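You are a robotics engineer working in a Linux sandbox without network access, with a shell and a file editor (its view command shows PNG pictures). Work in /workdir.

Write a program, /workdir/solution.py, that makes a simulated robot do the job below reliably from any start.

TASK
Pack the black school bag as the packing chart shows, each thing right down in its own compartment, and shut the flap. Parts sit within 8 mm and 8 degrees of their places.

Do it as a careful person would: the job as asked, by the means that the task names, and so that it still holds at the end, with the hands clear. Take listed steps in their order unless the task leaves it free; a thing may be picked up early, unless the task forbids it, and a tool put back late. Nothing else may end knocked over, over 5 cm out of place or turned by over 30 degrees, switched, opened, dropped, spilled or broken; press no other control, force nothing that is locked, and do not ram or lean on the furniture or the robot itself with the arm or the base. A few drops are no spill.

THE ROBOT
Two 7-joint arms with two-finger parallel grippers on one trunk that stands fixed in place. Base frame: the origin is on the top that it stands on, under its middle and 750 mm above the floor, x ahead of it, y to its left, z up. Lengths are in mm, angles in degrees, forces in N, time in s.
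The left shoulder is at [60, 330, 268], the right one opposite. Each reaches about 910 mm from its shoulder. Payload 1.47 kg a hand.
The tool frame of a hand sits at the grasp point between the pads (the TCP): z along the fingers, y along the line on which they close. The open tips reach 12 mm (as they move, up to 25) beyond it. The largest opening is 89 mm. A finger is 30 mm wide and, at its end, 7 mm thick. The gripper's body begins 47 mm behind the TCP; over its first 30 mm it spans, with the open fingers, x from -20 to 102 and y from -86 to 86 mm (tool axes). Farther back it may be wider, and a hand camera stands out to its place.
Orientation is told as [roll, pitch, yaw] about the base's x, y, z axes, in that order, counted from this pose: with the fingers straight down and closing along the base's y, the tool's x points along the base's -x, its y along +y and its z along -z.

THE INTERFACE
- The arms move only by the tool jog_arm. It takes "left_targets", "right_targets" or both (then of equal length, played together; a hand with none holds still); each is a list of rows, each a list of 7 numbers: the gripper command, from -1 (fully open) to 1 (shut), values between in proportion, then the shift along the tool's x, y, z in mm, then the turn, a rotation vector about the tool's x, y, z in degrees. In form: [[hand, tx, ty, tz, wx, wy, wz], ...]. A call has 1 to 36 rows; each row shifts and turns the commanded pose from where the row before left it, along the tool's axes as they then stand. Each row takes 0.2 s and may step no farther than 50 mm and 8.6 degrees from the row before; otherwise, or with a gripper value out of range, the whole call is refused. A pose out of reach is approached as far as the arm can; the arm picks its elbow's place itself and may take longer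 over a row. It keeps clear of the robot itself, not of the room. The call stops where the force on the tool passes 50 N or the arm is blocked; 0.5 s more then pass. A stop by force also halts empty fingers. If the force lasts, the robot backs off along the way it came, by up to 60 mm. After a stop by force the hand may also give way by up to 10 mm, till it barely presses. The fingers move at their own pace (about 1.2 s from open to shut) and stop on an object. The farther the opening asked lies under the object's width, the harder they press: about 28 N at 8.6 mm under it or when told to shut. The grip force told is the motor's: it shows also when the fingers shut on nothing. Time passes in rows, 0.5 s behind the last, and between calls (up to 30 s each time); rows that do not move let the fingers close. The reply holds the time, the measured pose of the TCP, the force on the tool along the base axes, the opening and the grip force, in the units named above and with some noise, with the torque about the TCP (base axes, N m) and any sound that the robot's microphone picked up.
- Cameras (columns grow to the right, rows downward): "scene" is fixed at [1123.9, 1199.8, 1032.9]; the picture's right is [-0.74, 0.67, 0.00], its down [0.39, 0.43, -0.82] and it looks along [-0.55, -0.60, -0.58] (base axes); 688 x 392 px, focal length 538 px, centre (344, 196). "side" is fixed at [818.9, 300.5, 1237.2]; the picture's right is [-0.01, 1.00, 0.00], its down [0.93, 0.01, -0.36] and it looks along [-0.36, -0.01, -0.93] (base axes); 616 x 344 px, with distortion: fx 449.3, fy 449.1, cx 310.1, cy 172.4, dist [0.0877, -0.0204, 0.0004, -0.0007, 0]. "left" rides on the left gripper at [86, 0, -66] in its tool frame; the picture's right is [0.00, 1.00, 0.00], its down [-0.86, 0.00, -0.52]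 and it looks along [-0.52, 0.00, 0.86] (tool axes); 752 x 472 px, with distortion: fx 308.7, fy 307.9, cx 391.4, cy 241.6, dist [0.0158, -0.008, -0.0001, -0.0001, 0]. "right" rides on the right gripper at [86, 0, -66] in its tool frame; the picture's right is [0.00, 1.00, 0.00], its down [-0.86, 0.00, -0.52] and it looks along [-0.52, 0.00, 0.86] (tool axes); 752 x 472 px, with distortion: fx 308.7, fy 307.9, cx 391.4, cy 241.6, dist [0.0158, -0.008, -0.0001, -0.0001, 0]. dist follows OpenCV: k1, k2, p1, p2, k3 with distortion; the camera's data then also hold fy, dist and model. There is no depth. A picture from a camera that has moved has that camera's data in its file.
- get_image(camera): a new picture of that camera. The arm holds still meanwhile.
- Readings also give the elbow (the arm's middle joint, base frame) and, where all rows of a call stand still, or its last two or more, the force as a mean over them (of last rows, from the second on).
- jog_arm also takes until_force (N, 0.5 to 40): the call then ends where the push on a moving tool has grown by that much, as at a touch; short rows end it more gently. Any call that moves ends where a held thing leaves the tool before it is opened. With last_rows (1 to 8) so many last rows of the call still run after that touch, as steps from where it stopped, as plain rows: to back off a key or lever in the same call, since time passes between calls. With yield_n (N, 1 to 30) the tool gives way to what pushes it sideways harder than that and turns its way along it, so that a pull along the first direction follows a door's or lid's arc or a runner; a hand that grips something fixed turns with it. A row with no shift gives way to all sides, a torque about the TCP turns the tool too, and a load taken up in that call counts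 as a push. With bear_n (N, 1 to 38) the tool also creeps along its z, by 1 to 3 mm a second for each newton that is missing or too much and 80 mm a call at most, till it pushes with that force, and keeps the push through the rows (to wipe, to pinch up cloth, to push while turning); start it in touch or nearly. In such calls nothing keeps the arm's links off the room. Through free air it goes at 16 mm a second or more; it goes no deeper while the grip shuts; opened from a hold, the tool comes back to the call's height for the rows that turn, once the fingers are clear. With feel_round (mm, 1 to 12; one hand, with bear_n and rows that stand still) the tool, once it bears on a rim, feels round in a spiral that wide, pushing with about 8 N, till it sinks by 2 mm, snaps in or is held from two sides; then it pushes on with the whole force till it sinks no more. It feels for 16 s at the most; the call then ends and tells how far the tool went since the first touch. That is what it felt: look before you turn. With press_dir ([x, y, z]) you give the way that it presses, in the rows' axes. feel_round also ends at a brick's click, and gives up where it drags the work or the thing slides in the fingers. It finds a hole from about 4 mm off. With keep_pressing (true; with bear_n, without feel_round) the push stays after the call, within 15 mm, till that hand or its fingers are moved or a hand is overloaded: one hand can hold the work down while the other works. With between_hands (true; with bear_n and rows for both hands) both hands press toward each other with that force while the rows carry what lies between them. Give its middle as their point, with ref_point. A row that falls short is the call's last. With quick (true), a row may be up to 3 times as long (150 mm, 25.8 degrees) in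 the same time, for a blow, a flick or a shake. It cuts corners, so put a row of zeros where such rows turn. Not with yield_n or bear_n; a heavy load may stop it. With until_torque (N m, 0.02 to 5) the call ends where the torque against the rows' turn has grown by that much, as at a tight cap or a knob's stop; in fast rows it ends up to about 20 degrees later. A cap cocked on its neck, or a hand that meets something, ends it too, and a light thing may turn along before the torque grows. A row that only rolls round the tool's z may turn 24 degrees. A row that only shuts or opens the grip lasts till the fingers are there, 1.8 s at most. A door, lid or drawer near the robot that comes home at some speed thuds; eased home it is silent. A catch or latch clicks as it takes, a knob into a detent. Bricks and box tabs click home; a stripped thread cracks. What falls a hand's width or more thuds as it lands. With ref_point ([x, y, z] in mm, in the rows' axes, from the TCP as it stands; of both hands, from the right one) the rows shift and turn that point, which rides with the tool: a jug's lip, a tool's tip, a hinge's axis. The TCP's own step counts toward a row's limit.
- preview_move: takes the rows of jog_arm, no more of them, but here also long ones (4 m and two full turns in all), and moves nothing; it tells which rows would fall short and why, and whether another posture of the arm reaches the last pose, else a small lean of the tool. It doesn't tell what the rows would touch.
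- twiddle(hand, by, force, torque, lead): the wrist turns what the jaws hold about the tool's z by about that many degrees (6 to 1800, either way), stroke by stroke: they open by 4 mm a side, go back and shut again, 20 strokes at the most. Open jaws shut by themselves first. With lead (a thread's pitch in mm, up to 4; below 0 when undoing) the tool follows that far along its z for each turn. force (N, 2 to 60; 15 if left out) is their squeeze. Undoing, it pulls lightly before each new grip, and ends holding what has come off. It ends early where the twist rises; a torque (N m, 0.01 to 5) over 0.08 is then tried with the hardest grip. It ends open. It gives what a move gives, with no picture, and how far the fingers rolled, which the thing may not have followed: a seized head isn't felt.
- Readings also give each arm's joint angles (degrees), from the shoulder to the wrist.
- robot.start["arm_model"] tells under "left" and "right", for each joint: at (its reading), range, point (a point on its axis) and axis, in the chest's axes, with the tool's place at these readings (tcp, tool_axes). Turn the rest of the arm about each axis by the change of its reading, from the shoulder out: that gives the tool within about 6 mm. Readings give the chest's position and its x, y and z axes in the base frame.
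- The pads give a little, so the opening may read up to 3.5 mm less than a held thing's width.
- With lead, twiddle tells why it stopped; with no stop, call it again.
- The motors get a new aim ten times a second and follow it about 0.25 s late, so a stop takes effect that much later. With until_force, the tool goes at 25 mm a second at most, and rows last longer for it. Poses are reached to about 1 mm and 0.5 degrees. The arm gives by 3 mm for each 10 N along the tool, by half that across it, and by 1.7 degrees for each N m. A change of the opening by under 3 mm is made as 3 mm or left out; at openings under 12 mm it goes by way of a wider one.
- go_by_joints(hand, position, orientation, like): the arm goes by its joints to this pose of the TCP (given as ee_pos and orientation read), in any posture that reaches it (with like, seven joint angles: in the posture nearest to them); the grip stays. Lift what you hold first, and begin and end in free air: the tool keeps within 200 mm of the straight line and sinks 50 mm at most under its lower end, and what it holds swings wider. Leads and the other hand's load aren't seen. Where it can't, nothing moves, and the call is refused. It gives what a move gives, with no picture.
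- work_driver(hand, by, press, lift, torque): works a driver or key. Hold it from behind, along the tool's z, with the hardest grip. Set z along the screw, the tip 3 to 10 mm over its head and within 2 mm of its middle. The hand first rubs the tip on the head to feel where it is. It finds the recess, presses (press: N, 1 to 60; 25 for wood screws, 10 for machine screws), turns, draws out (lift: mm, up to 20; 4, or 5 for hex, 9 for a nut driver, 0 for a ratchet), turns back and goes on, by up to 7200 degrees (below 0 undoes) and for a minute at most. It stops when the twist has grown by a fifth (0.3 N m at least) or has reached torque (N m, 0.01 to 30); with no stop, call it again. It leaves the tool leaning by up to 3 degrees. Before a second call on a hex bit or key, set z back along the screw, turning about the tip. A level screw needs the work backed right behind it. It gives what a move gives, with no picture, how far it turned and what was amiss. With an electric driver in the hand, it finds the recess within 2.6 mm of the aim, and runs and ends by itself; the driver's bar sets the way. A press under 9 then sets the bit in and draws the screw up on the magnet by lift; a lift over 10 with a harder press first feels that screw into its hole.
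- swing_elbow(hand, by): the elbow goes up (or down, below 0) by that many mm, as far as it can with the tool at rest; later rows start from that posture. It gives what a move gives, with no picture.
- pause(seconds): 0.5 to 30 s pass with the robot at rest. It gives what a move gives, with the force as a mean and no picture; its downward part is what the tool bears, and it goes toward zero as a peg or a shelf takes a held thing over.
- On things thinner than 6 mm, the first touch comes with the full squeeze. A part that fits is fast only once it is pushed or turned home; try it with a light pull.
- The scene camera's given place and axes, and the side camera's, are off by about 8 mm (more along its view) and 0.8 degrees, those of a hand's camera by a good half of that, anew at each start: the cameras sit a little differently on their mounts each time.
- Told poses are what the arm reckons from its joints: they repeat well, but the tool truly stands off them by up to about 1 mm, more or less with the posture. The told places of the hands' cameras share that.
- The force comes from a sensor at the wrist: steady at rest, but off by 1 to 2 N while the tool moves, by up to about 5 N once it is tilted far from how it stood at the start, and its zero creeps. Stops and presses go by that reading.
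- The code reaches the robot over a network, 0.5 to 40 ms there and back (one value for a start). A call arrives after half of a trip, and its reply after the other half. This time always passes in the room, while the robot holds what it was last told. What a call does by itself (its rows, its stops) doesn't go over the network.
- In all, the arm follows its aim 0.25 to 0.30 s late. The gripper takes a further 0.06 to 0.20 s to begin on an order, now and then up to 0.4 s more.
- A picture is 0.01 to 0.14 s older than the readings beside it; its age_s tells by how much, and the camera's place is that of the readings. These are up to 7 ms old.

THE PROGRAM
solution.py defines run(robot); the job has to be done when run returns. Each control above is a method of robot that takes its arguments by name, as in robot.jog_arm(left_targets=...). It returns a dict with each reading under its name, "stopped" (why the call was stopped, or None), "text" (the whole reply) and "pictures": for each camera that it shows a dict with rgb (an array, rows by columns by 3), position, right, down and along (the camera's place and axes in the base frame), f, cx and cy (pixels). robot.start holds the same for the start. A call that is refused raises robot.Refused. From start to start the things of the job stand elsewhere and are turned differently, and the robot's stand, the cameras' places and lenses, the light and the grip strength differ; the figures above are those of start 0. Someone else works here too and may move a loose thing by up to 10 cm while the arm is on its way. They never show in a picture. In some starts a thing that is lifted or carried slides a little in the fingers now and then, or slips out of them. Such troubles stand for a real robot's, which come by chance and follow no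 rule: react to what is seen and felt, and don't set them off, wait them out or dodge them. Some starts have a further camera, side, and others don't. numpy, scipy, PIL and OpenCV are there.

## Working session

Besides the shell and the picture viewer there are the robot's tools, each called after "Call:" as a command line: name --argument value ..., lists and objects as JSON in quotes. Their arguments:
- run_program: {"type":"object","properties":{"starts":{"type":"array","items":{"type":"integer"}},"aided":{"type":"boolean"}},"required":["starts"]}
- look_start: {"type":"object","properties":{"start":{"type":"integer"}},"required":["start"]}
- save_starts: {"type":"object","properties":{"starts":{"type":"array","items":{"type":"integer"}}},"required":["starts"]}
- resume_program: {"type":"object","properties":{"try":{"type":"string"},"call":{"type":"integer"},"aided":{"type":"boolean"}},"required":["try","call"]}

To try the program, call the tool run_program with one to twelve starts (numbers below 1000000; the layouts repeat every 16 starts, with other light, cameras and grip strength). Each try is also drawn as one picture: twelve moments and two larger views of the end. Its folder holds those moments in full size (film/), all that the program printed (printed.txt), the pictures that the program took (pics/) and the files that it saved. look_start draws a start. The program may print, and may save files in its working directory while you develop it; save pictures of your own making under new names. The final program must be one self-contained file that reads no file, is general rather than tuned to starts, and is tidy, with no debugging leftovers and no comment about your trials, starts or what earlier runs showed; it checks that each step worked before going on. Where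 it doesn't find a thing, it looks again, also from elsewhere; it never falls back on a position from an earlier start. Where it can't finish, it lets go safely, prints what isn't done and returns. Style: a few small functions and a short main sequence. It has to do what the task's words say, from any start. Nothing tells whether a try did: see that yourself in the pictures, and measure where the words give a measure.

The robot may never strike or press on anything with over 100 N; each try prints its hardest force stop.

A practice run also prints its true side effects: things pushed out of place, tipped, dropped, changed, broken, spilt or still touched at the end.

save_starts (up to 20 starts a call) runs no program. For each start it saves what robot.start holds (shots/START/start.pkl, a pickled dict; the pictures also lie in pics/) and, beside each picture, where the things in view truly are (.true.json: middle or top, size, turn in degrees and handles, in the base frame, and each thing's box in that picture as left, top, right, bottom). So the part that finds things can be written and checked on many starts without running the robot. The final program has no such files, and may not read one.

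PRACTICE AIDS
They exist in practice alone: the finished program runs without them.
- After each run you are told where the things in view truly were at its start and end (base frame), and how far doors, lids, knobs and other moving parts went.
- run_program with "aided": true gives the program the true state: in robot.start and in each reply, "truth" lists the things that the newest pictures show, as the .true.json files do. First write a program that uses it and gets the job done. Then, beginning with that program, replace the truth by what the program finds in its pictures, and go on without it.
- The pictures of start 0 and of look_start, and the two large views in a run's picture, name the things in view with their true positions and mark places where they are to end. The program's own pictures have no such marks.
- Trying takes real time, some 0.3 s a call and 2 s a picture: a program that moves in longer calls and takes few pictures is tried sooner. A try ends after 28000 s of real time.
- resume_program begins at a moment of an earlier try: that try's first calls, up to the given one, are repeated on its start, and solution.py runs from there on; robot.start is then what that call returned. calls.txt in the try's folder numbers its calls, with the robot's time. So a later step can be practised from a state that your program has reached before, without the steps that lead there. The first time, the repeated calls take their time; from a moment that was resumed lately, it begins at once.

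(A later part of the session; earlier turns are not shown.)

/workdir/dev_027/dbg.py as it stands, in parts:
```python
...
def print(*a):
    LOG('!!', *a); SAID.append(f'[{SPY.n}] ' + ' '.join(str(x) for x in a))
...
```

Call:
run_program --starts '[216,217,218,219,220,221,222,223]'

```text
start 216: the program ran to its end; ended at 502 s after 304 calls; force stops 0; side effects: none; picture: runs/041_start216/film.png
truly, at the start (base frame, mm): school bag middle [341.0, 187.0, 87.0], turned 91.0 degrees; frosted document case middle [253.0, -129.0, 89.0], turned 81.0 degrees; white magazine middle [300.0, -137.0, 86.0], turned 81.0 degrees; beige reading book middle [347.0, -144.0, 83.0], turned 81.0 degrees; green exercise book middle [395.0, -152.0, 80.0], turned 81.0 degrees; red dictionary middle [357.0, 500.0, 54.0], turned 88.0 degrees; small pencil tin middle [442.0, -160.0, 88.0], turned 81.0 degrees; small teal flask middle [294.0, 575.0, 82.0], turned 88.0 degrees; flowered pencil case middle [437.0, 506.0, 20.0], turned 178.0 degrees; school bag flap middle [203.0, 185.0, 240.0], turned to 150.0 degrees (shut 0.0, open 150.0); book rack middle [347.0, -144.0, 28.0], turned 81.0 degrees; school things tray middle [372.0, 514.0, 6.0], turned 88.0 degrees
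truly, at the end (base frame, mm): school bag middle [341.0, 187.0, 87.0], turned 91.0 degrees; frosted document case middle [297.0, 153.0, 87.0], turned 91.0 degrees; white magazine middle [320.0, 154.0, 84.0], turned 91.0 degrees; beige reading book middle [342.0, 154.0, 81.0], turned 91.0 degrees; green exercise book middle [365.0, 156.0, 78.0], turned 91.0 degrees; red dictionary middle [398.0, 110.0, 90.0], turned 91.0 degrees; small pencil tin middle [397.0, 231.0, 86.0], turned 91.0 degrees; small teal flask middle [313.0, 308.0, 84.0], turned 155.0 degrees; flowered pencil case middle [369.0, 306.0, 85.0], turned 90.0 degrees; school bag flap middle [382.0, 188.0, 162.0], turned to -0.0 degrees (shut 0.0, open 150.0); book rack middle [347.0, -144.0, 28.0], turned 81.0 degrees; school things tray middle [372.0, 514.0, 6.0], turned 88.0 degrees
truly, parts that move: school bag flap turns from 0 (shut) to 150 (open) degrees: 150 at the start, -0 to 150 on the way, -0 at the end
shut_flap: the flap is not shut
Done.

start 217: the program ran to its end; ended at 497 s after 296 calls; force stops 0; side effects: none; picture: runs/041_start217/film.png
truly, at the start (base frame, mm): school bag middle [332.0, 223.0, 87.0], turned 84.0 degrees; frosted document case middle [284.0, -132.0, 89.0], turned 99.0 degrees; white magazine middle [332.0, -125.0, 86.0], turned 99.0 degrees; beige reading book middle [379.0, -118.0, 83.0], turned 99.0 degrees; green exercise book middle [427.0, -111.0, 80.0], turned 99.0 degrees; red dictionary middle [350.0, 507.0, 54.0], turned 88.0 degrees; small pencil tin middle [474.0, -103.0, 88.0], turned 99.0 degrees; small teal flask middle [287.0, 582.0, 82.0], turned 88.0 degrees; flowered pencil case middle [430.0, 513.0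, 20.0], turned 178.0 degrees; book rack middle [379.0, -118.0, 28.0], turned 99.0 degrees; school things tray middle [365.0, 521.0, 6.0], turned 88.0 degrees
truly, at the end (base frame, mm): school bag middle [332.0, 224.0, 87.0], turned 84.0 degrees; frosted document case middle [285.0, 197.0, 87.0], turned 84.0 degrees; white magazine middle [307.0, 194.0, 84.0], turned 84.0 degrees; beige reading book middle [329.0, 191.0, 81.0], turned 84.0 degrees; green exercise book middle [352.0, 190.0, 78.0], turned 84.0 degrees; red dictionary middle [381.0, 141.0, 90.0], turned 84.0 degrees; small pencil tin middle [394.0, 258.0, 86.0], turned 84.0 degrees; small teal flask middle [317.0, 346.0, 84.0], turned 168.0 degrees; flowered pencil case middle [375.0, 340.0, 85.0], turned 85.0 degrees; school bag flap middle [373.0, 220.0, 162.0], turned to -0.0 degrees (shut 0.0, open 150.0); book rack middle [379.0, -118.0, 28.0], turned 99.0 degrees; school things tray middle [365.0, 521.0, 6.0], turned 88.0 degrees
truly, parts that move: school bag flap turns from 0 (shut) to 150 (open) degrees: 150 at the start, -0 to 150 on the way, -0 at the end
Done.

start 218: the program ran to its end; ended at 499 s after 297 calls; force stops 0; side effects: none; picture: runs/041_start218/film.png
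truly, at the start (base frame, mm): school bag middle [345.0, 197.0, 87.0], turned 83.0 degrees; frosted document case middle [273.0, -118.0, 89.0], turned 88.0 degrees; white magazine middle [321.0, -119.0, 86.0], turned 88.0 degrees; beige reading book middle [369.0, -121.0, 83.0], turned 88.0 degrees; green exercise book middle [417.0, -123.0, 80.0], turned 88.0 degrees; red dictionary middle [358.0, 494.0, 54.0], turned 87.0 degrees; small pencil tin middle [465.0, -124.0, 88.0], turned 88.0 degrees; small teal flask middle [297.0, 570.0, 82.0], turned 87.0 degrees; flowered pencil case middle [438.0, 499.0, 20.0], turned 177.0 degrees; school bag flap middle [208.0, 215.0, 240.0], turned to 150.0 degrees (shut 0.0, open 150.0); school things tray middle [374.0, 508.0, 6.0], turned 87.0 degrees; book rack middle [369.0, -121.0, 28.0], turned 88.0 degrees
truly, at the end (base frame, mm): school bag middle [345.0, 197.0, 87.0], turned 83.0 degrees; frosted document case middle [297.0, 172.0, 87.0], turned 83.0 degrees; white magazine middle [317.0, 167.0, 84.0], turned 83.0 degrees; beige reading book middle [342.0, 166.0, 81.0], turned 83.0 degrees; green exercise book middle [363.0, 161.0, 78.0], turned 83.0 degrees; red dictionary middle [390.0, 113.0, 90.0], turned 82.0 degrees; small pencil tin middle [406.0, 232.0, 86.0], turned 83.0 degrees; small teal flask middle [333.0, 321.0, 84.0], turned 166.0 degrees; flowered pencil case middle [391.0, 313.0, 85.0], turned 82.0 degrees; school bag flap middle [385.0, 192.0, 162.0], turned to -0.0 degrees (shut 0.0, open 150.0); book rack middle [369.0, -121.0, 28.0], turned 88.0 degrees; school things tray middle [374.0, 508.0, 6.0], turned 87.0 degrees
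truly, parts that move: school bag flap turns from 0 (shut) to 150 (open) degrees: 150 at the start, -0 to 150 on the way, -0 at the end
Done.

start 219: the program ran to its end; ended at 528 s after 307 calls; force stops 0; side effects: none; picture: runs/041_start219/film.png
truly, at the start (base frame, mm): school bag middle [323.0, 205.0, 87.0], turned 85.0 degrees; frosted document case middle [283.0, -134.0, 89.0], turned 95.0 degrees; white magazine middle [330.0, -129.0, 86.0], turned 95.0 degrees; beige reading book middle [378.0, -124.0, 83.0], turned 95.0 degrees; green exercise book middle [426.0, -120.0, 80.0], turned 95.0 degrees; red dictionary middle [354.0, 491.0, 54.0], turned 85.0 degrees; small pencil tin middle [474.0, -115.0, 88.0], turned 95.0 degrees; small teal flask middle [295.0, 569.0, 82.0], turned 85.0 degrees; flowered pencil case middle [434.0, 493.0, 20.0], turned 175.0 degrees; school bag flap middle [185.0, 216.0, 240.0], turned to 150.0 degrees (shut 0.0, open 150.0); book rack middle [378.0, -124.0, 28.0], turned 95.0 degrees; school things tray middle [370.0, 505.0, 6.0], turned 85.0 degrees
truly, at the end (base frame, mm): school bag middle [323.0, 205.0, 87.0], turned 85.0 degrees; frosted document case middle [278.0, 173.0, 87.0], turned 85.0 degrees; white magazine middle [299.0, 170.0, 84.0], turned 86.0 degrees; beige reading book middle [321.0, 169.0, 81.0], turned 86.0 degrees; green exercise book middle [343.0, 168.0, 78.0], turned 86.0 degrees; red dictionary middle [373.0, 123.0, 90.0], turned 86.0 degrees; small pencil tin middle [385.0, 242.0, 86.0], turned 86.0 degrees; small teal flask middle [307.0, 325.0, 84.0], turned 114.0 degrees; flowered pencil case middle [362.0, 321.0, 85.0], turned 86.0 degrees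; school bag flap middle [363.0, 202.0, 162.0], turned to -0.0 degrees (shut 0.0, open 150.0); book rack middle [378.0, -124.0, 28.0], turned 95.0 degrees; school things tray middle [370.0, 505.0, 6.0], turned 85.0 degrees
truly, parts that move: school bag flap turns from 0 (shut) to 150 (open) degrees: 150 at the start, -0 to 150 on the way, -0 at the end
Done.

start 220: the program ran to its end; ended at 653 s after 382 calls; force stops 0; side effects: none; picture: runs/041_start220/film.png
truly, at the start (base frame, mm): school bag middle [351.0, 198.0, 87.0], turned 103.0 degrees; frosted document case middle [278.0, -123.0, 89.0], turned 80.0 degrees; white magazine middle [325.0, -131.0, 86.0], turned 80.0 degrees; beige reading book middle [372.0, -139.0, 83.0], turned 80.0 degrees; green exercise book middle [419.0, -148.0, 80.0], turned 80.0 degrees; red dictionary middle [360.0, 506.0, 54.0], turned 94.0 degrees; small pencil tin middle [467.0, -156.0, 88.0], turned 80.0 degrees; small teal flask middle [290.0, 574.0, 82.0], turned 94.0 degrees; flowered pencil case middle [439.0, 520.0, 20.0], turned -176.0 degrees; school bag flap middle [217.0, 165.0, 240.0], turned to 150.0 degrees (shut 0.0, open 150.0); book rack middle [372.0, -139.0, 28.0], turned 80.0 degrees; school things tray middle [374.0, 522.0, 6.0], turned 94.0 degrees
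truly, at the end (base frame, mm): school bag middle [381.0, 198.0, 87.0], turned 103.0 degrees; frosted document case middle [345.0, 158.0, 87.0], turned 103.0 degrees; white magazine middle [366.0, 161.0, 84.0], turned 103.0 degrees; beige reading book middle [388.0, 166.0, 81.0], turned 103.0 degrees; green exercise book middle [409.0, 172.0, 78.0], turned 103.0 degrees; red dictionary middle [455.0, 136.0, 90.0], turned 103.0 degrees; small pencil tin middle [428.0, 253.0, 86.0], turned 102.0 degrees; small teal flask middle [330.0, 310.0, 84.0], turned 114.0 degrees; flowered pencil case middle [386.0, 322.0, 85.0], turned 102.0 degrees; school bag flap middle [421.0, 207.0, 162.0], turned to -0.0 degrees (shut 0.0, open 150.0); book rack middle [372.0, -139.0, 28.0], turned 80.0 degrees; school things tray middle [374.0, 522.0, 6.0], turned 94.0 degrees
truly, parts that move: school bag flap turns from 0 (shut) to 150 (open) degrees: 150 at the start, -0 to 150 on the way, -0 at the end
pack: the green exercise book is not in the fingers
Done.

start 221: the program ran to its end; ended at 552 s after 321 calls; force stops 0; side effects: none; picture: runs/041_start221/film.png
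truly, at the start (base frame, mm): school bag middle [357.0, 215.0, 87.0], turned 90.0 degrees; frosted document case middle [289.0, -154.0, 89.0], turned 106.0 degrees; white magazine middle [335.0, -141.0, 86.0], turned 106.0 degrees; beige reading book middle [381.0, -128.0, 83.0], turned 106.0 degrees; green exercise book middle [427.0, -114.0, 80.0], turned 106.0 degrees; red dictionary middle [351.0, 492.0, 54.0], turned 86.0 degrees; small pencil tin middle [473.0, -101.0, 88.0], turned 106.0 degrees; small teal flask middle [290.0, 569.0, 82.0], turned 86.0 degrees; flowered pencil case middle [431.0, 496.0, 20.0], turned 176.0 degrees; school bag flap middle [219.0, 216.0, 240.0], turned to 150.0 degrees (shut 0.0, open 150.0); book rack middle [381.0, -128.0, 28.0], turned 106.0 degrees
truly, at the end (base frame, mm): school bag middle [357.0, 215.0, 87.0], turned 90.0 degrees; frosted document case middle [312.0, 183.0, 87.0], turned 90.0 degrees; white magazine middle [335.0, 180.0, 84.0], turned 90.0 degrees; beige reading book middle [355.0, 182.0, 81.0], turned 90.0 degrees; green exercise book middle [379.0, 183.0, 78.0], turned 90.0 degrees; red dictionary middle [411.0, 137.0, 90.0], turned 90.0 degrees; small pencil tin middle [413.0, 257.0, 86.0], turned 90.0 degrees; small teal flask middle [332.0, 336.0, 84.0], turned 136.0 degrees; flowered pencil case middle [388.0, 333.0, 85.0], turned 90.0 degrees; school bag flap middle [397.0, 215.0, 162.0], turned to -0.0 degrees (shut 0.0, open 150.0); book rack middle [381.0, -128.0, 28.0], turned 106.0 degrees; school things tray middle [367.0, 506.0, 6.0], turned 86.0 degrees
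truly, parts that move: school bag flap turns from 0 (shut) to 150 (open) degrees: 150 at the start, -0 to 150 on the way, -0 at the end
pack: the beige reading book is not in the fingers
Done.

start 222: the program ran to its end; ended at 501 s after 296 calls; force stops 0; side effects: none; picture: runs/041_start222/film.png
truly, at the start (base frame, mm): school bag middle [359.0, 199.0, 87.0], turned 103.0 degrees; frosted document case middle [278.0, -139.0, 89.0], turned 90.0 degrees; white magazine middle [326.0, -139.0, 86.0], turned 90.0 degrees; beige reading book middle [374.0, -139.0, 83.0], turned 90.0 degrees; green exercise book middle [422.0, -140.0, 80.0], turned 90.0 degrees; red dictionary middle [347.0, 509.0, 54.0], turned 86.0 degrees; small pencil tin middle [470.0, -140.0, 88.0], turned 90.0 degrees; small teal flask middle [287.0, 586.0, 82.0], turned 86.0 degrees; flowered pencil case middle [427.0, 512.0, 20.0], turned 176.0 degrees; school bag flap middle [225.0, 167.0, 240.0], turned to 150.0 degrees (shut 0.0, open 150.0); book rack middle [374.0, -139.0, 28.0], turned 90.0 degrees; school things tray middle [363.0, 523.0, 6.0], turned 86.0 degrees
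truly, at the end (base frame, mm): school bag middle [359.0, 200.0, 87.0], turned 103.0 degrees; frosted document case middle [325.0, 158.0, 87.0], turned 103.0 degrees; white magazine middle [347.0, 163.0, 84.0], turned 103.0 degrees; beige reading book middle [367.0, 167.0, 81.0], turned 103.0 degrees; green exercise book middle [390.0, 174.0, 78.0], turned 103.0 degrees; red dictionary middle [432.0, 137.0, 90.0], turned 103.0 degrees; small pencil tin middle [404.0, 253.0, 86.0], turned 103.0 degrees; small teal flask middle [307.0, 310.0, 84.0], turned 148.0 degrees; flowered pencil case middle [362.0, 324.0, 85.0], turned 103.0 degrees; school bag flap middle [399.0, 209.0, 162.0], turned to -0.0 degrees (shut 0.0, open 150.0); book rack middle [374.0, -139.0, 28.0], turned 90.0 degrees; school things tray middle [363.0, 523.0, 6.0], turned 86.0 degrees
truly, parts that move: school bag flap turns from 0 (shut) to 150 (open) degrees: 150 at the start, -0 to 150 on the way, -0 at the end
Done.

start 223: the program ran to its end; ended at 498 s after 296 calls; force stops 0; side effects: none; picture: runs/041_start223/film.png
truly, at the start (base frame, mm): school bag middle [353.0, 216.0, 87.0], turned 82.0 degrees; frosted document case middle [278.0, -139.0, 89.0], turned 87.0 degrees; white magazine middle [326.0, -141.0, 86.0], turned 87.0 degrees; beige reading book middle [374.0, -144.0, 83.0], turned 87.0 degrees; green exercise book middle [422.0, -146.0, 80.0], turned 87.0 degrees; red dictionary middle [360.0, 500.0, 54.0], turned 90.0 degrees; small pencil tin middle [470.0, -149.0, 88.0], turned 87.0 degrees; small teal flask middle [295.0, 573.0, 82.0], turned 90.0 degrees; flowered pencil case middle [440.0, 509.0, 20.0], turned -180.0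 degrees; school bag flap middle [216.0, 234.0, 240.0], turned to 150.0 degrees (shut 0.0, open 150.0); book rack middle [374.0, -144.0, 28.0], turned 87.0 degrees; school things tray middle [375.0, 515.0, 6.0], turned 90.0 degrees
truly, at the end (base frame, mm): school bag middle [353.0, 216.0, 87.0], turned 82.0 degrees; frosted document case middle [305.0, 191.0, 87.0], turned 83.0 degrees; white magazine middle [326.0, 186.0, 84.0], turned 83.0 degrees; beige reading book middle [348.0, 184.0, 81.0], turned 83.0 degrees; green exercise book middle [371.0, 179.0, 78.0], turned 82.0 degrees; red dictionary middle [398.0, 131.0, 90.0], turned 82.0 degrees; small pencil tin middle [413.0, 250.0, 86.0], turned 83.0 degrees; small teal flask middle [344.0, 340.0, 84.0], turned 128.0 degrees; flowered pencil case middle [399.0, 330.0, 85.0], turned 83.0 degrees; school bag flap middle [393.0, 210.0, 162.0], turned to -0.0 degrees (shut 0.0, open 150.0); book rack middle [374.0, -144.0, 28.0], turned 87.0 degrees; school things tray middle [375.0, 515.0, 6.0], turned 90.0 degrees
truly, parts that move: school bag flap turns from 0 (shut) to 150 (open) degrees: 150 at the start, -0 to 150 on the way, -0 at the end
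Done.
```

```bash
cd /workdir; cat > err41.py <<'EOF'
import numpy as np
P=dict(doc=(-44.2,-33),white=(-21.7,-33),beige=(0.2,-33),green=(22.2,-33),dic=(56,-78.3),tin=(56.2,41.5),flask=(-25,119.7),fl=(30,119.7))
D={216:[(341,187,91),(297,153,91),(320,154,91),(342,154,91),(365,156,91),(398,110,91),(397,231,91),(313,308,None),(369,306,90)],
217:[(332,224,84),(285,197,84),(307,194,84),(329,191,84),(352,190,84),(381,141,84),(394,258,84),(317,346,None),(375,340,85)],
218:[(345,197,83),(297,172,83),(317,167,83),(342,166,83),(363,161,83),(390,113,82),(406,232,83),(333,321,None),(391,313,82)],
219:[(323,205,85),(278,173,85),(299,170,86),(321,169,86),(343,168,86),(373,123,86),(385,242,86),(307,325,None),(362,321,86)],
220:[(381,198,103),(345,158,103),(366,161,103),(388,166,103),(409,172,103),(455,136,103),(428,253,102),(330,310,None),(386,322,102)],
221:[(357,215,90),(312,183,90),(335,180,90),(355,182,90),(379,183,90),(411,137,90),(413,257,90),(332,336,None),(388,333,90)],
222:[(359,200,103),(325,158,103),(347,163,103),(367,167,103),(390,174,103),(432,137,103),(404,253,103),(307,310,None),(362,324,103)],
223:[(353,216,82),(305,191,83),(326,186,83),(348,184,83),(371,179,82),(398,131,82),(413,250,83),(344,340,None),(399,330,83)]}
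for s,r in D.items():
    b=r[0];a=np.radians(b[2]-90);R=np.array([[np.cos(a),-np.sin(a)],[np.sin(a),np.cos(a)]])
    print(s,' '.join(f"{k}:{np.linalg.norm(R.T@(np.array(x[:2])-b[:2])-p):.1f}/{0 if x[2] is None else x[2]-b[2]}" for (k,p),x in zip(P.items(),r[1:])))
EOF
python3 err41.py; cat runs/041_start216/printed.txt; tail -45 runs/041_start216/calls.txt | cut -c1-140; grep -n "def shut_flap" -B45 -A45 solution.py
```

```text
216 doc:0.4/0 white:0.4/0 beige:0.2/0 green:2.0/0 dic:0.5/0 tin:1.6/0 flask:2.0/0 fl:1.2/-1
217 doc:1.3/0 white:0.6/0 beige:0.3/0 green:1.8/0 dic:1.7/0 tin:2.3/0 flask:2.7/0 fl:0.7/1
218 doc:2.4/0 white:2.4/0 beige:2.0/0 green:0.5/0 dic:1.2/-1 tin:0.7/0 flask:2.8/0 fl:1.8/-1
219 doc:3.5/0 white:4.0/1 beige:3.2/1 green:2.3/1 dic:1.4/1 tin:2.5/1 flask:2.1/0 fl:1.5/1
220 doc:2.1/0 white:1.3/0 beige:0.6/0 green:1.6/0 dic:2.5/0 tin:2.5/-1 flask:1.0/0 fl:2.8/-1
221 doc:1.3/0 white:2.0/0 beige:2.2/0 green:1.0/0 dic:2.0/0 tin:0.5/0 flask:1.3/0 fl:2.0/0
222 doc:1.6/0 white:1.7/0 beige:1.0/0 green:2.3/0 dic:1.1/0 tin:0.4/0 flask:1.2/0 fl:0.9/0
223 doc:1.6/1 white:1.0/1 beige:0.9/1 green:1.4/0 dic:0.6/0 tin:1.6/1 flask:2.2/0 fl:0.5/1
shut_flap: the flap is not shut
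Done.
260 436.1 s jog_arm
261 438.1 s go_by_joints
262 438.2 s get_image
263 441.8 s go_by_joints
264 441.8 s get_image
265 445.5 s go_by_joints
266 447.0 s jog_arm
267 447.0 s get_image
268 448.1 s jog_arm
269 448.1 s get_image
270 450.7 s jog_arm
271 452.0 s jog_arm
272 453.4 s jog_arm
273 456.9 s jog_arm
274 456.9 s get_image
275 456.9 s get_image
276 458.3 s jog_arm
277 461.0 s jog_arm
278 461.0 s get_image
279 461.1 s get_image
280 462.6 s jog_arm
281 466.0 s jog_arm
282 468.5 s jog_arm
283 469.4 s jog_arm
284 470.9 s jog_arm
285 472.1 s jog_arm
286 473.6 s jog_arm
287 473.6 s get_image
288 473.6 s get_image
289 474.1 s get_image
290 475.0 s jog_arm
291 478.2 s go_by_joints
292 479.5 s jog_arm
293 484.1 s jog_arm
294 485.4 s jog_arm
295 486.7 s jog_arm
296 486.7 s get_image
297 486.9 s get_image
298 487.8 s jog_arm
299 489.4 s go_by_joints
300 490.8 s jog_arm
301 498.9 s jog_arm
302 500.2 s jog_arm
303 501.6 s jog_arm
304 501.6 s get_image
1337-    scene.packed.append(item)
1338-
1339-
1340-# ---------------------------------------------------------------- the flap
1341-
1342-def flap_is_open(scene):
1343-    """Look whether the flap still stands where it does when it is open."""
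1344-    scene.watch(scene.left)
1345-    view, flap = scene.picture(scene.left), scene.flap
1346-    flap.angle = OPEN
1347-    seen = coverage([view], [likeness(view.colour, flap.colours)], flap.pose.p[None], *flap.marks(flap.pose.R))[0] > 0.4
1348-    flap.angle = OPEN * seen
1349-    return seen
1350-
1351-
1352-def lead_flap(scene):
1353-    """Take the flap's right edge loosely between the fingers, lead it down and slip out from under it."""
1354-    arm, bag = scene.right, scene.bag
1355-
1356-    def routes():
1357-        for lean, radius in product((-45, -39, -33, -28), (80, 70)):
1358-            corners = [HINGE + turn(-Y * angle) @ (radius, -147, 0) - 3 * Z for angle in np.linspace(OPEN + 7, 30, 7)]
1359-            held = [bag.pose @ hand_pose(corner, 90, lean) @ Pose((15, 0, -tip_reach(FULL_GAP))) for corner in corners]
1360-            beside = [pose.shifted(bag.pose.R @ (0, -35, 0)) for pose in held]
1361-            yield [beside[0].raised(120), beside[0], *held, beside[-1]], [beside[0], *held]
1362-    arm.open_to(FULL_GAP)
1363-    beside, *held = scene.enter(arm, routes(), FULL_GAP, scene.flap)
1364-    if arm.move(beside):
1365-        arm.move(*held, step=8, until_force=15)
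1366-        arm.move(arm.aim.shifted(bag.pose.R @ (0, -35, 0)), step=10)
1367-    arm.rise(350)
1368-
1369-
1370-def press_flap(scene):
1371-    """Press lightly on the flap; tells whether it lies right down."""
1372-    arm, tips = scene.right, tip_reach(0)
1373-    spots = [scene.bag.pose @ hand_pose((65, -70, HINGE[2] + tips + 1.5), yaw) for yaw in (90, -90, 0, 180)]
1374-    arm.open_to(0)
1375-    spot = scene.enter(arm, [([pose.raised(110), pose.raised(5)], pose) for pose in spots], 0)
1376-    arm.feel(spot.raised(-6), force=8)
1377-    down = arm.pose.p[2] < spot.p[2] + 3
1378-    arm.rise(330)
1379-    return down
1380-
1381-
1382:def shut_flap(scene):
1383-    """Bring the flap down, and make sure that its catch has taken."""
1384-    scene.right.heard.clear()
1385-    if flap_is_open(scene):
1386-        lead_flap(scene)
1387-    if flap_is_open(scene) or not ("click" in str(scene.right.heard) or press_flap(scene)):
1388-        raise Trouble("the flap is not shut")
1389-
1390-
1391-# ---------------------------------------------------------------- the job
1392-
1393-def attempt(step, scene, *arguments):
1394-    """Try a step a few times; tells whether it worked."""
1395-    for _ in range(3):
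1396-        try:
1397-            step(scene, *arguments)
1398-            return True
1399-        except (Trouble, scene.robot.Refused) as trouble:
1400-            print(f"{step.__name__}: {trouble}")
1401-    return False
1402-
1403-
1404-def run(robot):
1405-    scene = Scene(robot)
1406-    if not attempt(prepare, scene):
1407-        return print("Not done: nothing is packed.")
1408-    for item in scene.items * 2:
1409-        if item not in scene.packed:
1410-            attempt(pack, scene, item)
1411-    unpacked = [item.name for item in scene.items if item not in scene.packed]
1412-    if unpacked:
1413-        return print("Not done: the flap is open, and not packed are:", ", ".join(unpacked))
1414-    print("Done." if attempt(shut_flap, scene) else "Not done: the flap is not shut.")
```

View /workdir/runs/041_start216/film.png

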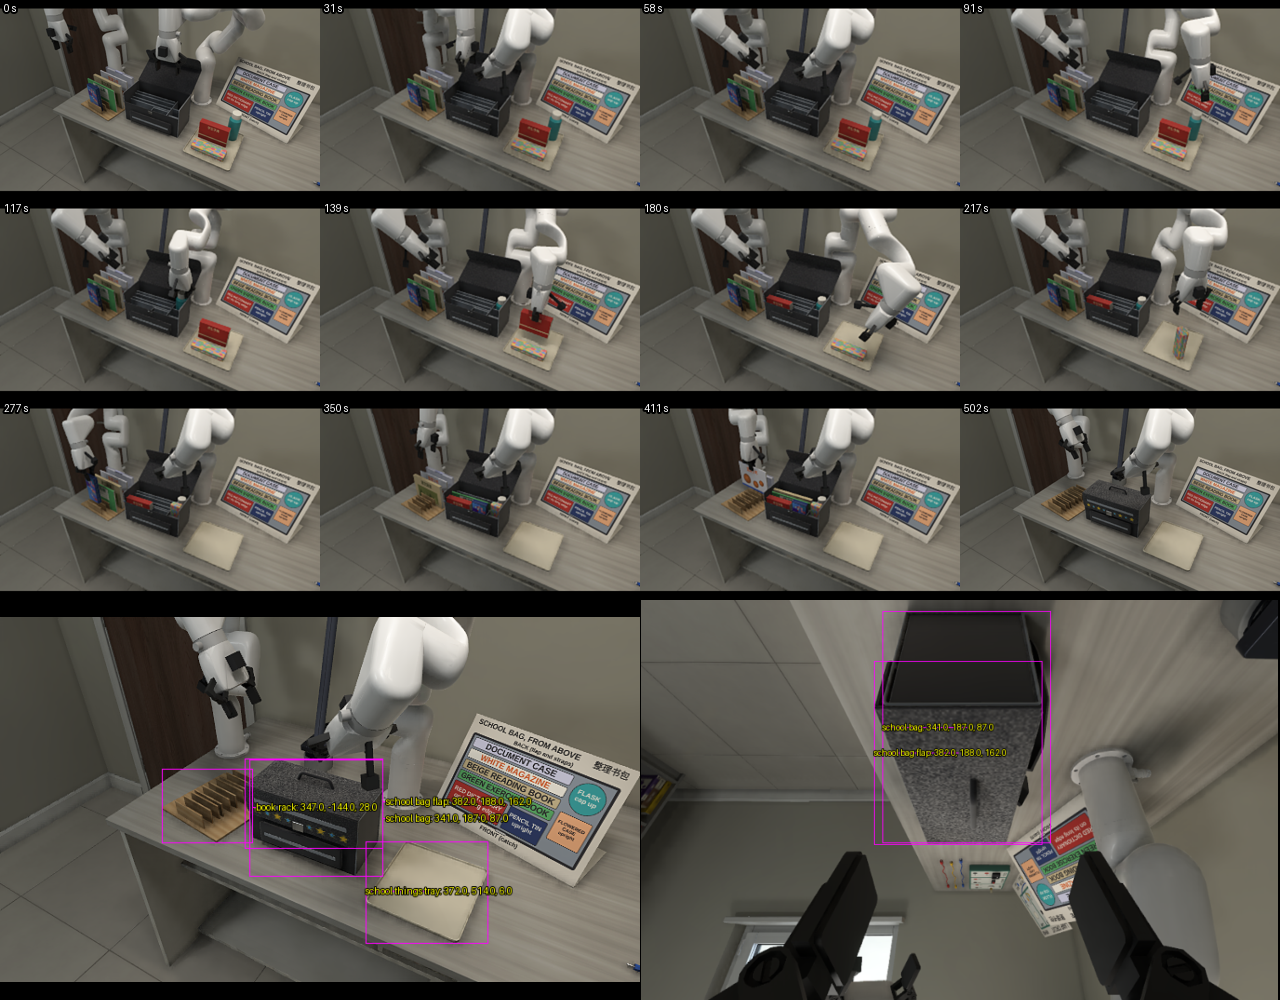

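```bash
cd /workdir; cat mk.sh final.sh dev/dbg.py; sed -n 1,200p dev/p4_arm.py
```

```text
cd /workdir; cat dev/p1_geo.py dev/p2_models.py dev/p3_vision.py dev/p4_arm.py dev/p5_job.py dev/dbg.py > solution.py
for f in "$@"; do echo "ORIG_INSERT = insert" >> solution.py; cat dev/$f.py >> solution.py; done
python -c "import ast;ast.parse(open('solution.py').read())"
cd /workdir; python - <<'PY'
parts=[open(f'dev/{f}.py').read().strip('\n') for f in ('p1_geo','p2_models','p3_vision','p4_arm','p5_job')]
open('solution.py','w').write('\n\n\n'.join(parts)+'\n')
PY


import pickle, time, inspect, builtins
np.set_printoptions(precision=1, suppress=True, linewidth=250)
DEBUG = False
LINES, RECS, SAID = [], [], []
NAMES = {'pencil tin': 'small pencil tin', 'teal flask': 'small teal flask', 'document case': 'frosted document case'}
def LOG(*a): LINES.append(' '.join(str(x) for x in a))
def print(*a):
    LOG('!!', *a); SAID.append(f'[{SPY.n}] ' + ' '.join(str(x) for x in a))
def show(p): return p and f"{p.p} {turn_of(p.R)}"
class Spy:
    def __init__(s, r): s.r, s.start, s.Refused, s.truth, s.n, s.seen = r, r.start, r.Refused, {t['name']: t for t in r.start.get('truth', [])}, 0, []
    def __getattr__(s, name):
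        def f(**kw):
            try: rep = getattr(s.r, name)(**kw)
            except s.Refused as e:
                LOG('  REFUSED', name, str(e)[:200]); raise
            s.n += 1
            s.seen = rep.get('truth', [])
            for t in s.seen:
                o = s.truth.get(t['name']); s.truth[t['name']] = t
                if o and (np.linalg.norm(np.subtract(o['centre'], t['centre'])) > 2 or abs(o.get('yaw', 0) - t.get('yaw', 0)) > 2):
                    LOG('     T', t['name'], '->', t['centre'], t.get('yaw'), t.get('tilt'), t.get('now', ''))
            if name != 'get_image' and 'time' in rep:
                s.time = rep['time']
                sides = [h for h in ('left', 'right') if h + '_targets' in kw or kw.get('hand') == h]
                extra = [str(rep['stopped'])[:90]] if rep.get('stopped') else []
                extra += [l[:120] for l in rep['text'].split('\n') if not l.startswith(('hardest', 'left_', 'right_', 'chest', 'time', 'left j', 'right j', 'stop'))]
                if 'leant' in rep['text']: SAID.append(f'[{s.n}] ' + str([l for l in extra if 'leant' in l]))
                LOG(f'  [{s.n}] {rep["time"]} {name[:4]}', *[f'{h[0].upper()} {rep[h + "_ee_pos"]} {rep[h + "_orientation"]} F{rep[h + "_contact_force"]} gap {rep[h + "_finger_gap"]}/{rep[h + "_finger_force"]:.0f} q{[round(a) for a in rep[h + "_joint angles"]]}' for h in sides], extra or '')
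            return rep
        return f
def ERR(t):
    x = SPY.truth.get(NAMES.get(t.name, t.name))
    if not (x and t.pose): return ''
    c = t.pose @ (0, 0, 87) if t.name == 'school bag' else t.pose.p
    return f"err {c - x['centre']} yaw {x['yaw']} tilt {x['tilt']}"
def wrapf(owner, name, after):
    g = globals(); old = g[name] if owner is None else getattr(owner, name)
    def f(*a, **k):
        r = old(*a, **k); after(r, *a); return r
    f.__name__ = name
    g.__setitem__(name, f) if owner is None else setattr(owner, name, f)
def _rec(v, scene, arm):
    st = [f.function for f in inspect.stack(0)[1:12] if f.function not in ('f', '<listcomp>')]
    RECS.append(dict(call=SPY.n, side=arm.side, stack=st, blockers=v.blockers, told=(v.told.p, v.told.R), tool=(arm.pose.p, arm.pose.R), gap=arm.gap,
        poses={t.name: (t.pose.p, t.pose.R) for t in scene.things if t.pose}, truth=SPY.seen, mount=arm.mount))
    v.n = SPY.n
wrapf(Scene, 'picture', _rec)
def sups(V, t, o): return [f'{v.n}:{support([v], t, o):.2f}' for v in V]
wrapf(None, 'recognise', lambda r, V, t, o, *a: LOG('recognise', t.name, r, show(t.pose), sups(V, t, o) if t.pose else '', ERR(t)))
wrapf(None, 'follow', lambda r, V, t, o, *a: LOG('follow', inspect.stack(0)[2].function, t.name, round(r, 2), show(t.pose), sups(V, t, o), ERR(t)))
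wrapf(None, 'calibrate', lambda r, s: LOG('calibrated', round(SUP[0], 2), show(s.bag.pose), ERR(s.bag), s.left.mount.step, s.right.mount.step))
wrapf(None, 'lower', lambda r, s, h, a: (LOG('lower', h.item.name, r, s.place(h.item).step_to(h.item.pose), ERR(h.item)), r or SAID.append(f'[{SPY.n}] blocked {h.item.name}')))
wrapf(None, 'seated', lambda r, s, a, t: LOG('seated', t.name, r, s.place(t).step_to(t.pose), ERR(t)))
wrapf(None, 'flap_is_open', lambda r, s: LOG('flap open', r, COV[0].round(2).tolist(), SPY.truth.get('school bag flap', {}).get('now')))
SUP, COV = [0], [0]
wrapf(None, 'coverage', lambda r, *a: COV.__setitem__(0, r))
wrapf(None, 'support', lambda r, *a: SUP.__setitem__(0, r))
_regard = Hold.regard
def regard(h, **k):
    before = h.item.pose; _regard(h, **k); LOG('regard', h.item.name, 'slide', before.step_to(h.item.pose), ERR(h.item), 'bag', ERR(h.scene.bag))
Hold.regard = regard
_run = run
def run(robot):
    global SPY
    SPY = Spy(robot); LINES.clear(); RECS.clear(); SAID.clear(); t0 = time.process_time()
    try: _run(SPY)
    finally:
        for r in RECS: r['mount'] = (r['mount'].step, r['mount'].information)
        pickle.dump(RECS, open('recs.pkl', 'wb')); open('log.txt', 'w').write('\n'.join(LINES) + '\n')
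        builtins.print(' | '.join(SAID)[-700:], f'cpu {time.process_time() - t0:.0f}')

# ---------------------------------------------------------------- the arms

CAMERA = Pose((86, 0, -66), turn(Y * -31.0) @ turn(Z * 90.0))      # in the tool's frame


def viewpoint(target, azimuth, elevation, distance):
    """The hand pose whose camera sees the target from that side, clear of the fingers."""
    eye = target + distance * turn(Z * azimuth) @ turn(-Y * elevation) @ X
    hand = hand_pose((0, 0, 0), azimuth + 180, elevation - 70)
    return hand.shifted(eye - hand @ CAMERA.p)


class Arm:
    """One arm: its readings, a model of its joints, and its moves."""

    def __init__(self, robot, side):
        self.robot, self.side, self.mount = robot, side, Mount()
        model = robot.start["arm_model"][side]
        chest = Pose(robot.start["chest position"], np.array(robot.start["chest axes"]).T)
        self.q0, self.limits = np.array(model["at"]), np.array(model["range"]) + (5, -5)
        self.limits[3] = 25, 166
        self.points, self.axes = chest @ model["point"], unit(np.array(model["axis"]) @ chest.R.T)
        self.sense = np.sign(self.axes[0, 2])
        self.heard = []
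        self.read(robot.start)
        self.tool0 = self.aim = self.pose
        self.command, self.post, self.load = -1.0, None, None

    def read(self, reply):
        position, angles, self.q, self.gap = (
            np.array(reply[f"{self.side}_{name}"]) for name in ("ee_pos", "orientation", "joint angles", "finger_gap"))
        self.pose = Pose(position, Rotation.from_euler("xyz", angles, degrees=True).as_matrix() @ DOWN)
        self.stopped = reply.get("stopped")
        self.heard.append(reply.get("heard"))

    def chain(self, q):
        """The tool's pose and the joints' points and axes at these joint angles."""
        turns = Rotation.from_rotvec(self.axes * (q - self.q0)[:, None], degrees=True).as_matrix()
        R, p, points, axes = np.eye(3), np.zeros(3), [], []
        for point, axis, rotation in zip(self.points, self.axes, turns):
            points.append(R @ point + p)
            axes.append(R @ axis)
            R = R @ rotation
            p = points[-1] - R @ point
        return Pose(p, R) @ self.tool0, np.array(points), np.array(axes)

    def links(self, q):
        """Balls that fill the arm from its shoulder to its wrist."""
        _, points, axes = self.chain(q)
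        shoulder, elbow, wrist, flange = points[[0, 3, 4, 6]]
        bulge, up = self.sense * axes[1:3]
        upper = ((85, 0, 57), (40, 0, 58), (85, 40, 55), (80, 78, 62), (45, 115, 68),
                 (0, 55, 54), (0, 110, 64), (0, 160, 58), (0, 215, 52), (0, 260, 48))
        centres = [shoulder + 25 * np.cross(axes[1], Z) - 7 * bulge - 18 * Z]
        centres += [shoulder + b * bulge + u * up for b, u, _ in upper]
        centres += [elbow + side * axes[3] for side in (-60, 0, 60)] + list(np.linspace(elbow, wrist, 7)[1:])
        centres += [wrist + side * axes[5] for side in (-45, 45)] + list(np.linspace(wrist, flange, 3)[1:])
        return balls(centres, [45] + [ball[2] for ball in upper] + [48] * (len(centres) - len(upper) - 1))

    def hand(self):
        return solids(self.pose, hand_boxes(self.gap))

    def swept(self, pose):
        """The open hand at this pose, and a ball round it that is sure to contain what it holds."""
        radius = norm(self.load.size) - 25 if self.load else 0
        return np.vstack([solids(pose, hand_boxes(FULL_GAP)), balls([pose.p], [radius])])

    def solve(self, q, pose, rounds, free=np.ones(7)):
        """Joint angles near q that reach the pose, changed by least squares as the arm itself does; else None."""
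        for _ in range(rounds):
            tool, points, axes = self.chain(q)
            miss = np.r_[pose.p - tool.p, 4 * np.degrees(cv2.Rodrigues(pose.R @ tool.R.T)[0][:, 0])]
            if norm(miss) < 1:
                return q
            J = np.r_[np.radians(np.cross(axes, tool.p - points).T), 4 * axes.T] * free
            step = J.T @ np.linalg.solve(J @ J.T + 0.02 * np.eye(6), miss)
            q = np.clip(q + step * min(1, 25 / abs(step).max()), *self.limits.T)
        return None

    def bearing(self, p):
        return np.degrees(np.arctan2(*(p - self.points[0])[1::-1]))

    def split(self, pose):
        """An orientation as a lean off the vertical and a wrist roll that is 0 in the middle of its range."""
        axis = np.cross(-Z, pose.R[:, 2])
        lean = unit(axis) * np.degrees(np.arctan2(norm(axis), -pose.R[2, 2]))
        return lean, wrap(Pose(R=turn(-lean) @ pose.R).yaw - self.bearing(pose.p) - 180)

    def postures(self, pose):
        """Elbow-up postures that reach the pose, for a range of angles of the first joint."""
        straight = self.sense * self.bearing(pose.p - 247 * pose.R[:, 2])
        for twist in (0, 25, -25, 50, 38, 12, 62, 75, -50, 100):
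            first = np.array([straight + twist, -10, -twist, 110, 0, 80, -self.sense * self.split(pose)[1]])
            q = self.solve(first, pose, 25, np.arange(7) > 0)
            if q is not None:
                yield q

    def path(self, start, goals, step=35.0, spin=7.0):
        """Poses along straight lines through the goals, the wrist rolling the way that its range allows."""
        poses = []
        for a, b in zip([start, *goals], goals):
            (lean_a, roll_a), (lean_b, roll_b) = self.split(a), self.split(b)
            if a.near(b, np.inf, 30):
                roll_b = roll_a + wrap(roll_b - roll_a)
            begin, end = np.r_[a.p, lean_a, roll_a + self.bearing(a.p)], np.r_[b.p, lean_b, roll_b + self.bearing(b.p)]
            count = int(max(norm((end - begin)[:3]) / step, norm((end - begin)[3:]) / spin)) + 1
            poses += [Pose(v[:3], turn(v[3:6]) @ turn(Z * (v[6] + 180)) @ DOWN)
                      for v in np.linspace(begin, end, count + 1)[1:]]
        return poses

    def room(self, q, obstacles):
        """The room round the links; the shoulder, which is always near the flap, needs less once the camera is sure."""
        links = self.links(q)
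        return min((4 if self.mount.known else 1.8) * clearance(links[:9], obstacles), clearance(links[9:], obstacles))

    def room_along(self, q, poses, obstacles):
        """The least room that the links have on the way through these poses.

        It is negative if the way is out of reach, or so near a singular posture that neighbouring postures part on it.
        """
        room, bundle = 60.0, [q + twist * np.array([1, 0, -1, 0, 0, 0, 0]) for twist in (0, 4, -4)]
        for pose in poses:
            bundle = [self.solve(q, pose, 6) for q in bundle]
            if room < 0 or any(q is None for q in bundle) or np.ptp(bundle, axis=0).max() > 30:
                return -100.0
            room = min(room, self.room(bundle[0], obstacles), 5 + 2 * abs(bundle[0][:, None] - self.limits).min())
        return room

    def room_swinging(self, start, end, obstacles):
        """The least room that the arm and the hand have between two postures; a tight start is allowed for."""
        between = np.linspace(start, end, 2 + int(abs(end - start).max() / 8))
        rooms = [min(self.room(q, obstacles), clearance(self.swept(self.chain(q)[0]), obstacles)) for q in between]
        return rooms[-1] if min(rooms) == rooms[0] else min(rooms[-1], min(rooms) + max(0, 6 - rooms[0]))

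    def lifted(self, q):
        """A posture like q with the hand held high, as a way round what stands on the desk."""
        pose = self.chain(q)[0]
        high = self.solve(q, pose.at_height(max(480, pose.p[2])), 25)
        return q if high is None else high

    def rows(self, poses):
        return [[self.command] + a.step_to(b).tolist() for a, b in zip([self.aim] + poses, poses)]

    def settle(self, reply, goal):
        self.read(reply)
        reached = not self.stopped and self.pose.near(goal, 6, 3)
        self.aim = goal if reached else self.pose
        return reached

    def move(self, *goals, step=35.0, spin=7.0, **options):
        """Go straight through the goals; tells whether the last one was reached."""
        poses = self.path(self.aim, goals, step, spin)
        for i in range(0, len(poses), 36):
            part = poses[i:i + 36]
            if not self.settle(self.robot.jog_arm(**{f"{self.side}_targets": self.rows(part)}, **options), part[-1]):
                return False
        return True

    def feel(self, goal, step=5.0, force=5.0):
        """Go slowly to the goal; tells whether it was reached without a touch."""
        return self.move(goal, step=step, spin=2.0, until_force=force)

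    def swing(self, pose, q, split=True):
        """Go by the joints, through free air, to this pose and posture; in two halves if it is refused whole."""
        angles = Rotation.from_matrix(pose.R @ DOWN).as_euler("xyz", degrees=True)
        try:
            reply = self.robot.go_by_joints(hand=self.side, position=pose.p.tolist(), orientation=angles.tolist(),
                                            like=q.tolist())
        except self.robot.Refused:
            half = (self.q + q) / 2
            return split and self.swing(self.chain(half)[0], half, False) and self.swing(pose, q, False)
        return self.settle(reply, pose)

    def rise(self, height):
        self.move(self.aim.at_height(max(height, self.aim.p[2])))

    def withdraw(self, height):
        self.move(self.aim @ Pose(-Z * 60), step=20)
        self.rise(height)

    def open_to(self, gap):
        self.command = float(np.clip(1 - 2 * gap / FULL_GAP, -1, 1))
        self.read(self.robot.jog_arm(**{f"{self.side}_targets": [[self.command, 0, 0, 0, 0, 0, 0]]}))
```

```bash
cd /workdir; sed -n 1,110p dev/p5_job.py; ls runs/041_start216 runs/041_start216/pics | tail -12
```

```text
# ---------------------------------------------------------------- finding ways and things

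class Scene:
    """The arms and what is known of the things on the desk."""

    def __init__(self, robot):
        self.robot = robot
        self.left, self.right = Arm(robot, "left"), Arm(robot, "right")
        self.bag, self.items = Bag(), make_items()
        self.flap = Flap(self.bag)
        self.things, self.packed = [self.bag, self.flap] + self.items, []

    def other(self, arm):
        return self.right if arm is self.left else self.left

    def nearer(self, point):
        return self.left if point[1] > (self.bag.pose.p[1] if self.bag.pose else 0) else self.right

    def place(self, item):
        return self.bag.pose @ item.place

    def holds(self, item):
        """Whether the thing was last seen right down in its compartment."""
        if not item.pose:
            return False
        seat = self.place(item).inv() @ item.pose
        return norm(seat.p) < 7 and abs(seat.R[2, 2]) > np.cos(np.radians(6))

    def obstacles(self, arm, *but):
        other = self.other(arm)
        known = [thing.solids() for thing in self.things if thing.pose and thing not in (arm.load, *but)]
        racked = [item.home for item in self.items if item.home and self.nearer(item.home.p) is self.right]
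        rack = [solids(home.at_height(0), ((-24, -62, 0), (24, 62, 56))) for home in racked]
        return np.vstack([ROOM, other.links(other.q), other.hand(), *known, *rack] + [UNSEEN] * (not self.bag.pose))

    def picture(self, arm):
        other = self.other(arm)
        blockers = np.vstack([solids(arm.pose, hand_boxes(arm.gap)[:-1], 2.0), other.hand(), other.links(other.q)])
        return View(self.robot.get_image(camera=arm.side)["pictures"][arm.side], arm.mount, blockers)

    def starts(self, arm, routes, gap, *but):
        """The postures from which the arm can follow these routes (poses and a tag), with the room that each leaves."""
        obstacles = self.obstacles(arm, *but)
        for goals, tag in routes:
            poses = arm.path(goals[0], goals, 50, 12)
            if all(clearance(solids(pose, hand_boxes(min(gap, FULL_GAP))), obstacles) > 1 for pose in poses):
                rooms = ((arm.room_along(q, poses, obstacles), q) for q in arm.postures(poses[0]))
                yield from ((room, q, goals[0], tag) for room, q in rooms if room > 0)

    def passable(self, *what):
        return any(room > 12 for room, *_ in islice(self.starts(*what), 80))

    def enter(self, arm, routes, gap, *but):
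        """Swing to the start of the first route that leaves ample room, or else the most; gives its tag."""
        obstacles, options = self.obstacles(arm), []
        for room, q, pose, tag in islice(self.starts(arm, routes, gap, *but), 80):
            for way in ([q], [arm.lifted(arm.q), arm.lifted(q), q]):
                legs = [arm.room_swinging(a, b, obstacles) for a, b in zip([arm.q] + way, way)]
                options.append((min(room, *legs) - len(way), way, pose, tag))
                if min(legs) > min(room, 28):
                    break
            if options[-1][0] > 26:
                break
        for room, way, pose, tag in sorted(options, key=lambda option: -option[0])[:3]:
            if room > 0 and all(arm.swing(arm.chain(q)[0], q) for q in way[:-1]) and arm.swing(pose, way[-1]):
                return tag
        raise Trouble(f"the {arm.side} arm finds no free way")

    def face(self, arm, target, azimuth, elevation, distance):
        """Bring the hand's camera to where it sees the target from about that side."""
        changes = product((0, 50, 110), (0, 12), (0, 15, -15, 35, -35))
        routes = [([viewpoint(target, azimuth + a, elevation + e, distance + d)], None) for d, e, a in changes]
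        self.enter(arm, routes, FULL_GAP)

    def look(self, arm, *where):
        self.face(arm, *where)
        return self.picture(arm)

    def watch(self, arm):
        """Put this hand where it sees the bag's mouth and leaves it free for the other."""
        if not (arm.post and arm.post.near(arm.pose, 2, 2)):
            self.face(arm, self.bag.pose @ (10, 0, 215), self.bag.pose.yaw - 48 * arm.sense, 28, 330)
            arm.post = arm.pose

    def track_bag(self, views):
        """Keep up with the bag and what is in it, in case it has been moved."""
        bag, stood = self.bag, self.bag.pose
        seen = follow(views, bag, self.things, grid((30, 2), (30, 2), 0, 0, 0, (6, 1)), bag.nudge) > 0.25
        if not (seen or recognise(views, bag, self.things)):
            bag.pose = stood
            raise Trouble("the bag is not where it was seen")
        if bag.pose.near(stood, 2.2, 0.7):
            bag.pose = stood
        for item in self.packed:
            item.pose = self.place(item)


def find_bag(scene):
    """Look down on the desk from one side after another till the bag is found."""
    left, right = scene.left, scene.right
    for arm, *where in ((left, -80, 88, 440), (left, 0, 88, 440), (right, -90, 58, 470), (left, 80, 88, 440)):
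        if recognise([scene.look(arm, np.array([370, 200, 100]), *where)], scene.bag, scene.things):
            return
    raise Trouble("the bag was not found")


def calibrate(scene):
    """Learn from pictures of the bag how the hand cameras sit on their mounts."""
    bag, views = scene.bag, []
325_left.json
325_left.png
326_right.json
326_right.png
327_left.json
327_left.png
335_left.json
335_left.png
336_left.json
336_left.png
343_left.json
343_left.png
```

```bash
cd /workdir; cp solution.py solution_040.py; rm -rf dev_040; cp -r dev dev_040; sh mk.sh; wc -l solution.py
```

```text
1485 solution.py
```

Call:
run_program --starts '[212,216]' --aided true

```text
start 212: the program ran to its end; ended at 502 s after 297 calls; force stops 0; side effects: none; picture: runs/042_start212/film.png
truly, at the start (base frame, mm): school bag middle [306.0, 202.0, 87.0], turned 78.0 degrees; frosted document case middle [274.0, -124.0, 89.0], turned 85.0 degrees; white magazine middle [322.0, -128.0, 86.0], turned 85.0 degrees; beige reading book middle [370.0, -132.0, 83.0], turned 85.0 degrees; green exercise book middle [418.0, -136.0, 80.0], turned 85.0 degrees; red dictionary middle [360.0, 500.0, 54.0], turned 90.0 degrees; small pencil tin middle [465.0, -139.0, 88.0], turned 85.0 degrees; small teal flask middle [295.0, 573.0, 82.0], turned 90.0 degrees; flowered pencil case middle [440.0, 509.0, 20.0], turned 180.0 degrees; school bag flap middle [171.0, 231.0, 240.0], turned to 150.0 degrees (shut 0.0, open 150.0); book rack middle [370.0, -132.0, 28.0], turned 85.0 degrees; school things tray middle [375.0, 515.0, 6.0], turned 90.0 degrees
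truly, at the end (base frame, mm): school bag middle [306.0, 202.0, 87.0], turned 78.0 degrees; frosted document case middle [256.0, 180.0, 87.0], turned 78.0 degrees; white magazine middle [279.0, 175.0, 84.0], turned 78.0 degrees; beige reading book middle [298.0, 170.0, 81.0], turned 78.0 degrees; green exercise book middle [321.0, 164.0, 78.0], turned 78.0 degrees; red dictionary middle [344.0, 113.0, 90.0], turned 78.0 degrees; small pencil tin middle [370.0, 231.0, 86.0], turned 78.0 degrees; small teal flask middle [307.0, 324.0, 84.0], turned 164.0 degrees; flowered pencil case middle [361.0, 312.0, 85.0], turned 78.0 degrees; school bag flap middle [346.0, 193.0, 162.0], turned to -0.0 degrees (shut 0.0, open 150.0); book rack middle [370.0, -132.0, 28.0], turned 85.0 degrees; school things tray middle [375.0, 515.0, 6.0], turned 90.0 degrees
truly, parts that move: school bag flap turns from 0 (shut) to 150 (open) degrees: 150 at the start, -0 to 150 on the way, -0 at the end
[296] Done. cpu 92

start 216: the program ran to its end; ended at 488 s after 296 calls; force stops 0; side effects: none; picture: runs/042_start216/film.png
truly, at the start (base frame, mm): school bag middle [341.0, 187.0, 87.0], turned 91.0 degrees; frosted document case middle [253.0, -129.0, 89.0], turned 81.0 degrees; white magazine middle [300.0, -137.0, 86.0], turned 81.0 degrees; beige reading book middle [347.0, -144.0, 83.0], turned 81.0 degrees; green exercise book middle [395.0, -152.0, 80.0], turned 81.0 degrees; red dictionary middle [357.0, 500.0, 54.0], turned 88.0 degrees; small pencil tin middle [442.0, -160.0, 88.0], turned 81.0 degrees; small teal flask middle [294.0, 575.0, 82.0], turned 88.0 degrees; flowered pencil case middle [437.0, 506.0, 20.0], turned 178.0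 degrees; school bag flap middle [203.0, 185.0, 240.0], turned to 150.0 degrees (shut 0.0, open 150.0); book rack middle [347.0, -144.0, 28.0], turned 81.0 degrees; school things tray middle [372.0, 514.0, 6.0], turned 88.0 degrees
truly, at the end (base frame, mm): school bag middle [341.0, 187.0, 87.0], turned 91.0 degrees; frosted document case middle [299.0, 153.0, 87.0], turned 91.0 degrees; white magazine middle [320.0, 155.0, 84.0], turned 91.0 degrees; beige reading book middle [342.0, 154.0, 81.0], turned 90.0 degrees; green exercise book middle [366.0, 157.0, 78.0], turned 91.0 degrees; red dictionary middle [397.0, 111.0, 90.0], turned 91.0 degrees; small pencil tin middle [399.0, 230.0, 86.0], turned 91.0 degrees; small teal flask middle [314.0, 307.0, 84.0], turned 123.0 degrees; flowered pencil case middle [370.0, 306.0, 85.0], turned 90.0 degrees; school bag flap middle [382.0, 188.0, 162.0], turned to -0.0 degrees (shut 0.0, open 150.0); book rack middle [347.0, -144.0, 28.0], turned 81.0 degrees; school things tray middle [372.0, 514.0, 6.0], turned 88.0 degrees
truly, parts that move: school bag flap turns from 0 (shut) to 150 (open) degrees: 150 at the start, -0 to 150 on the way, -0 at the end
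[296] Done. cpu 85
```

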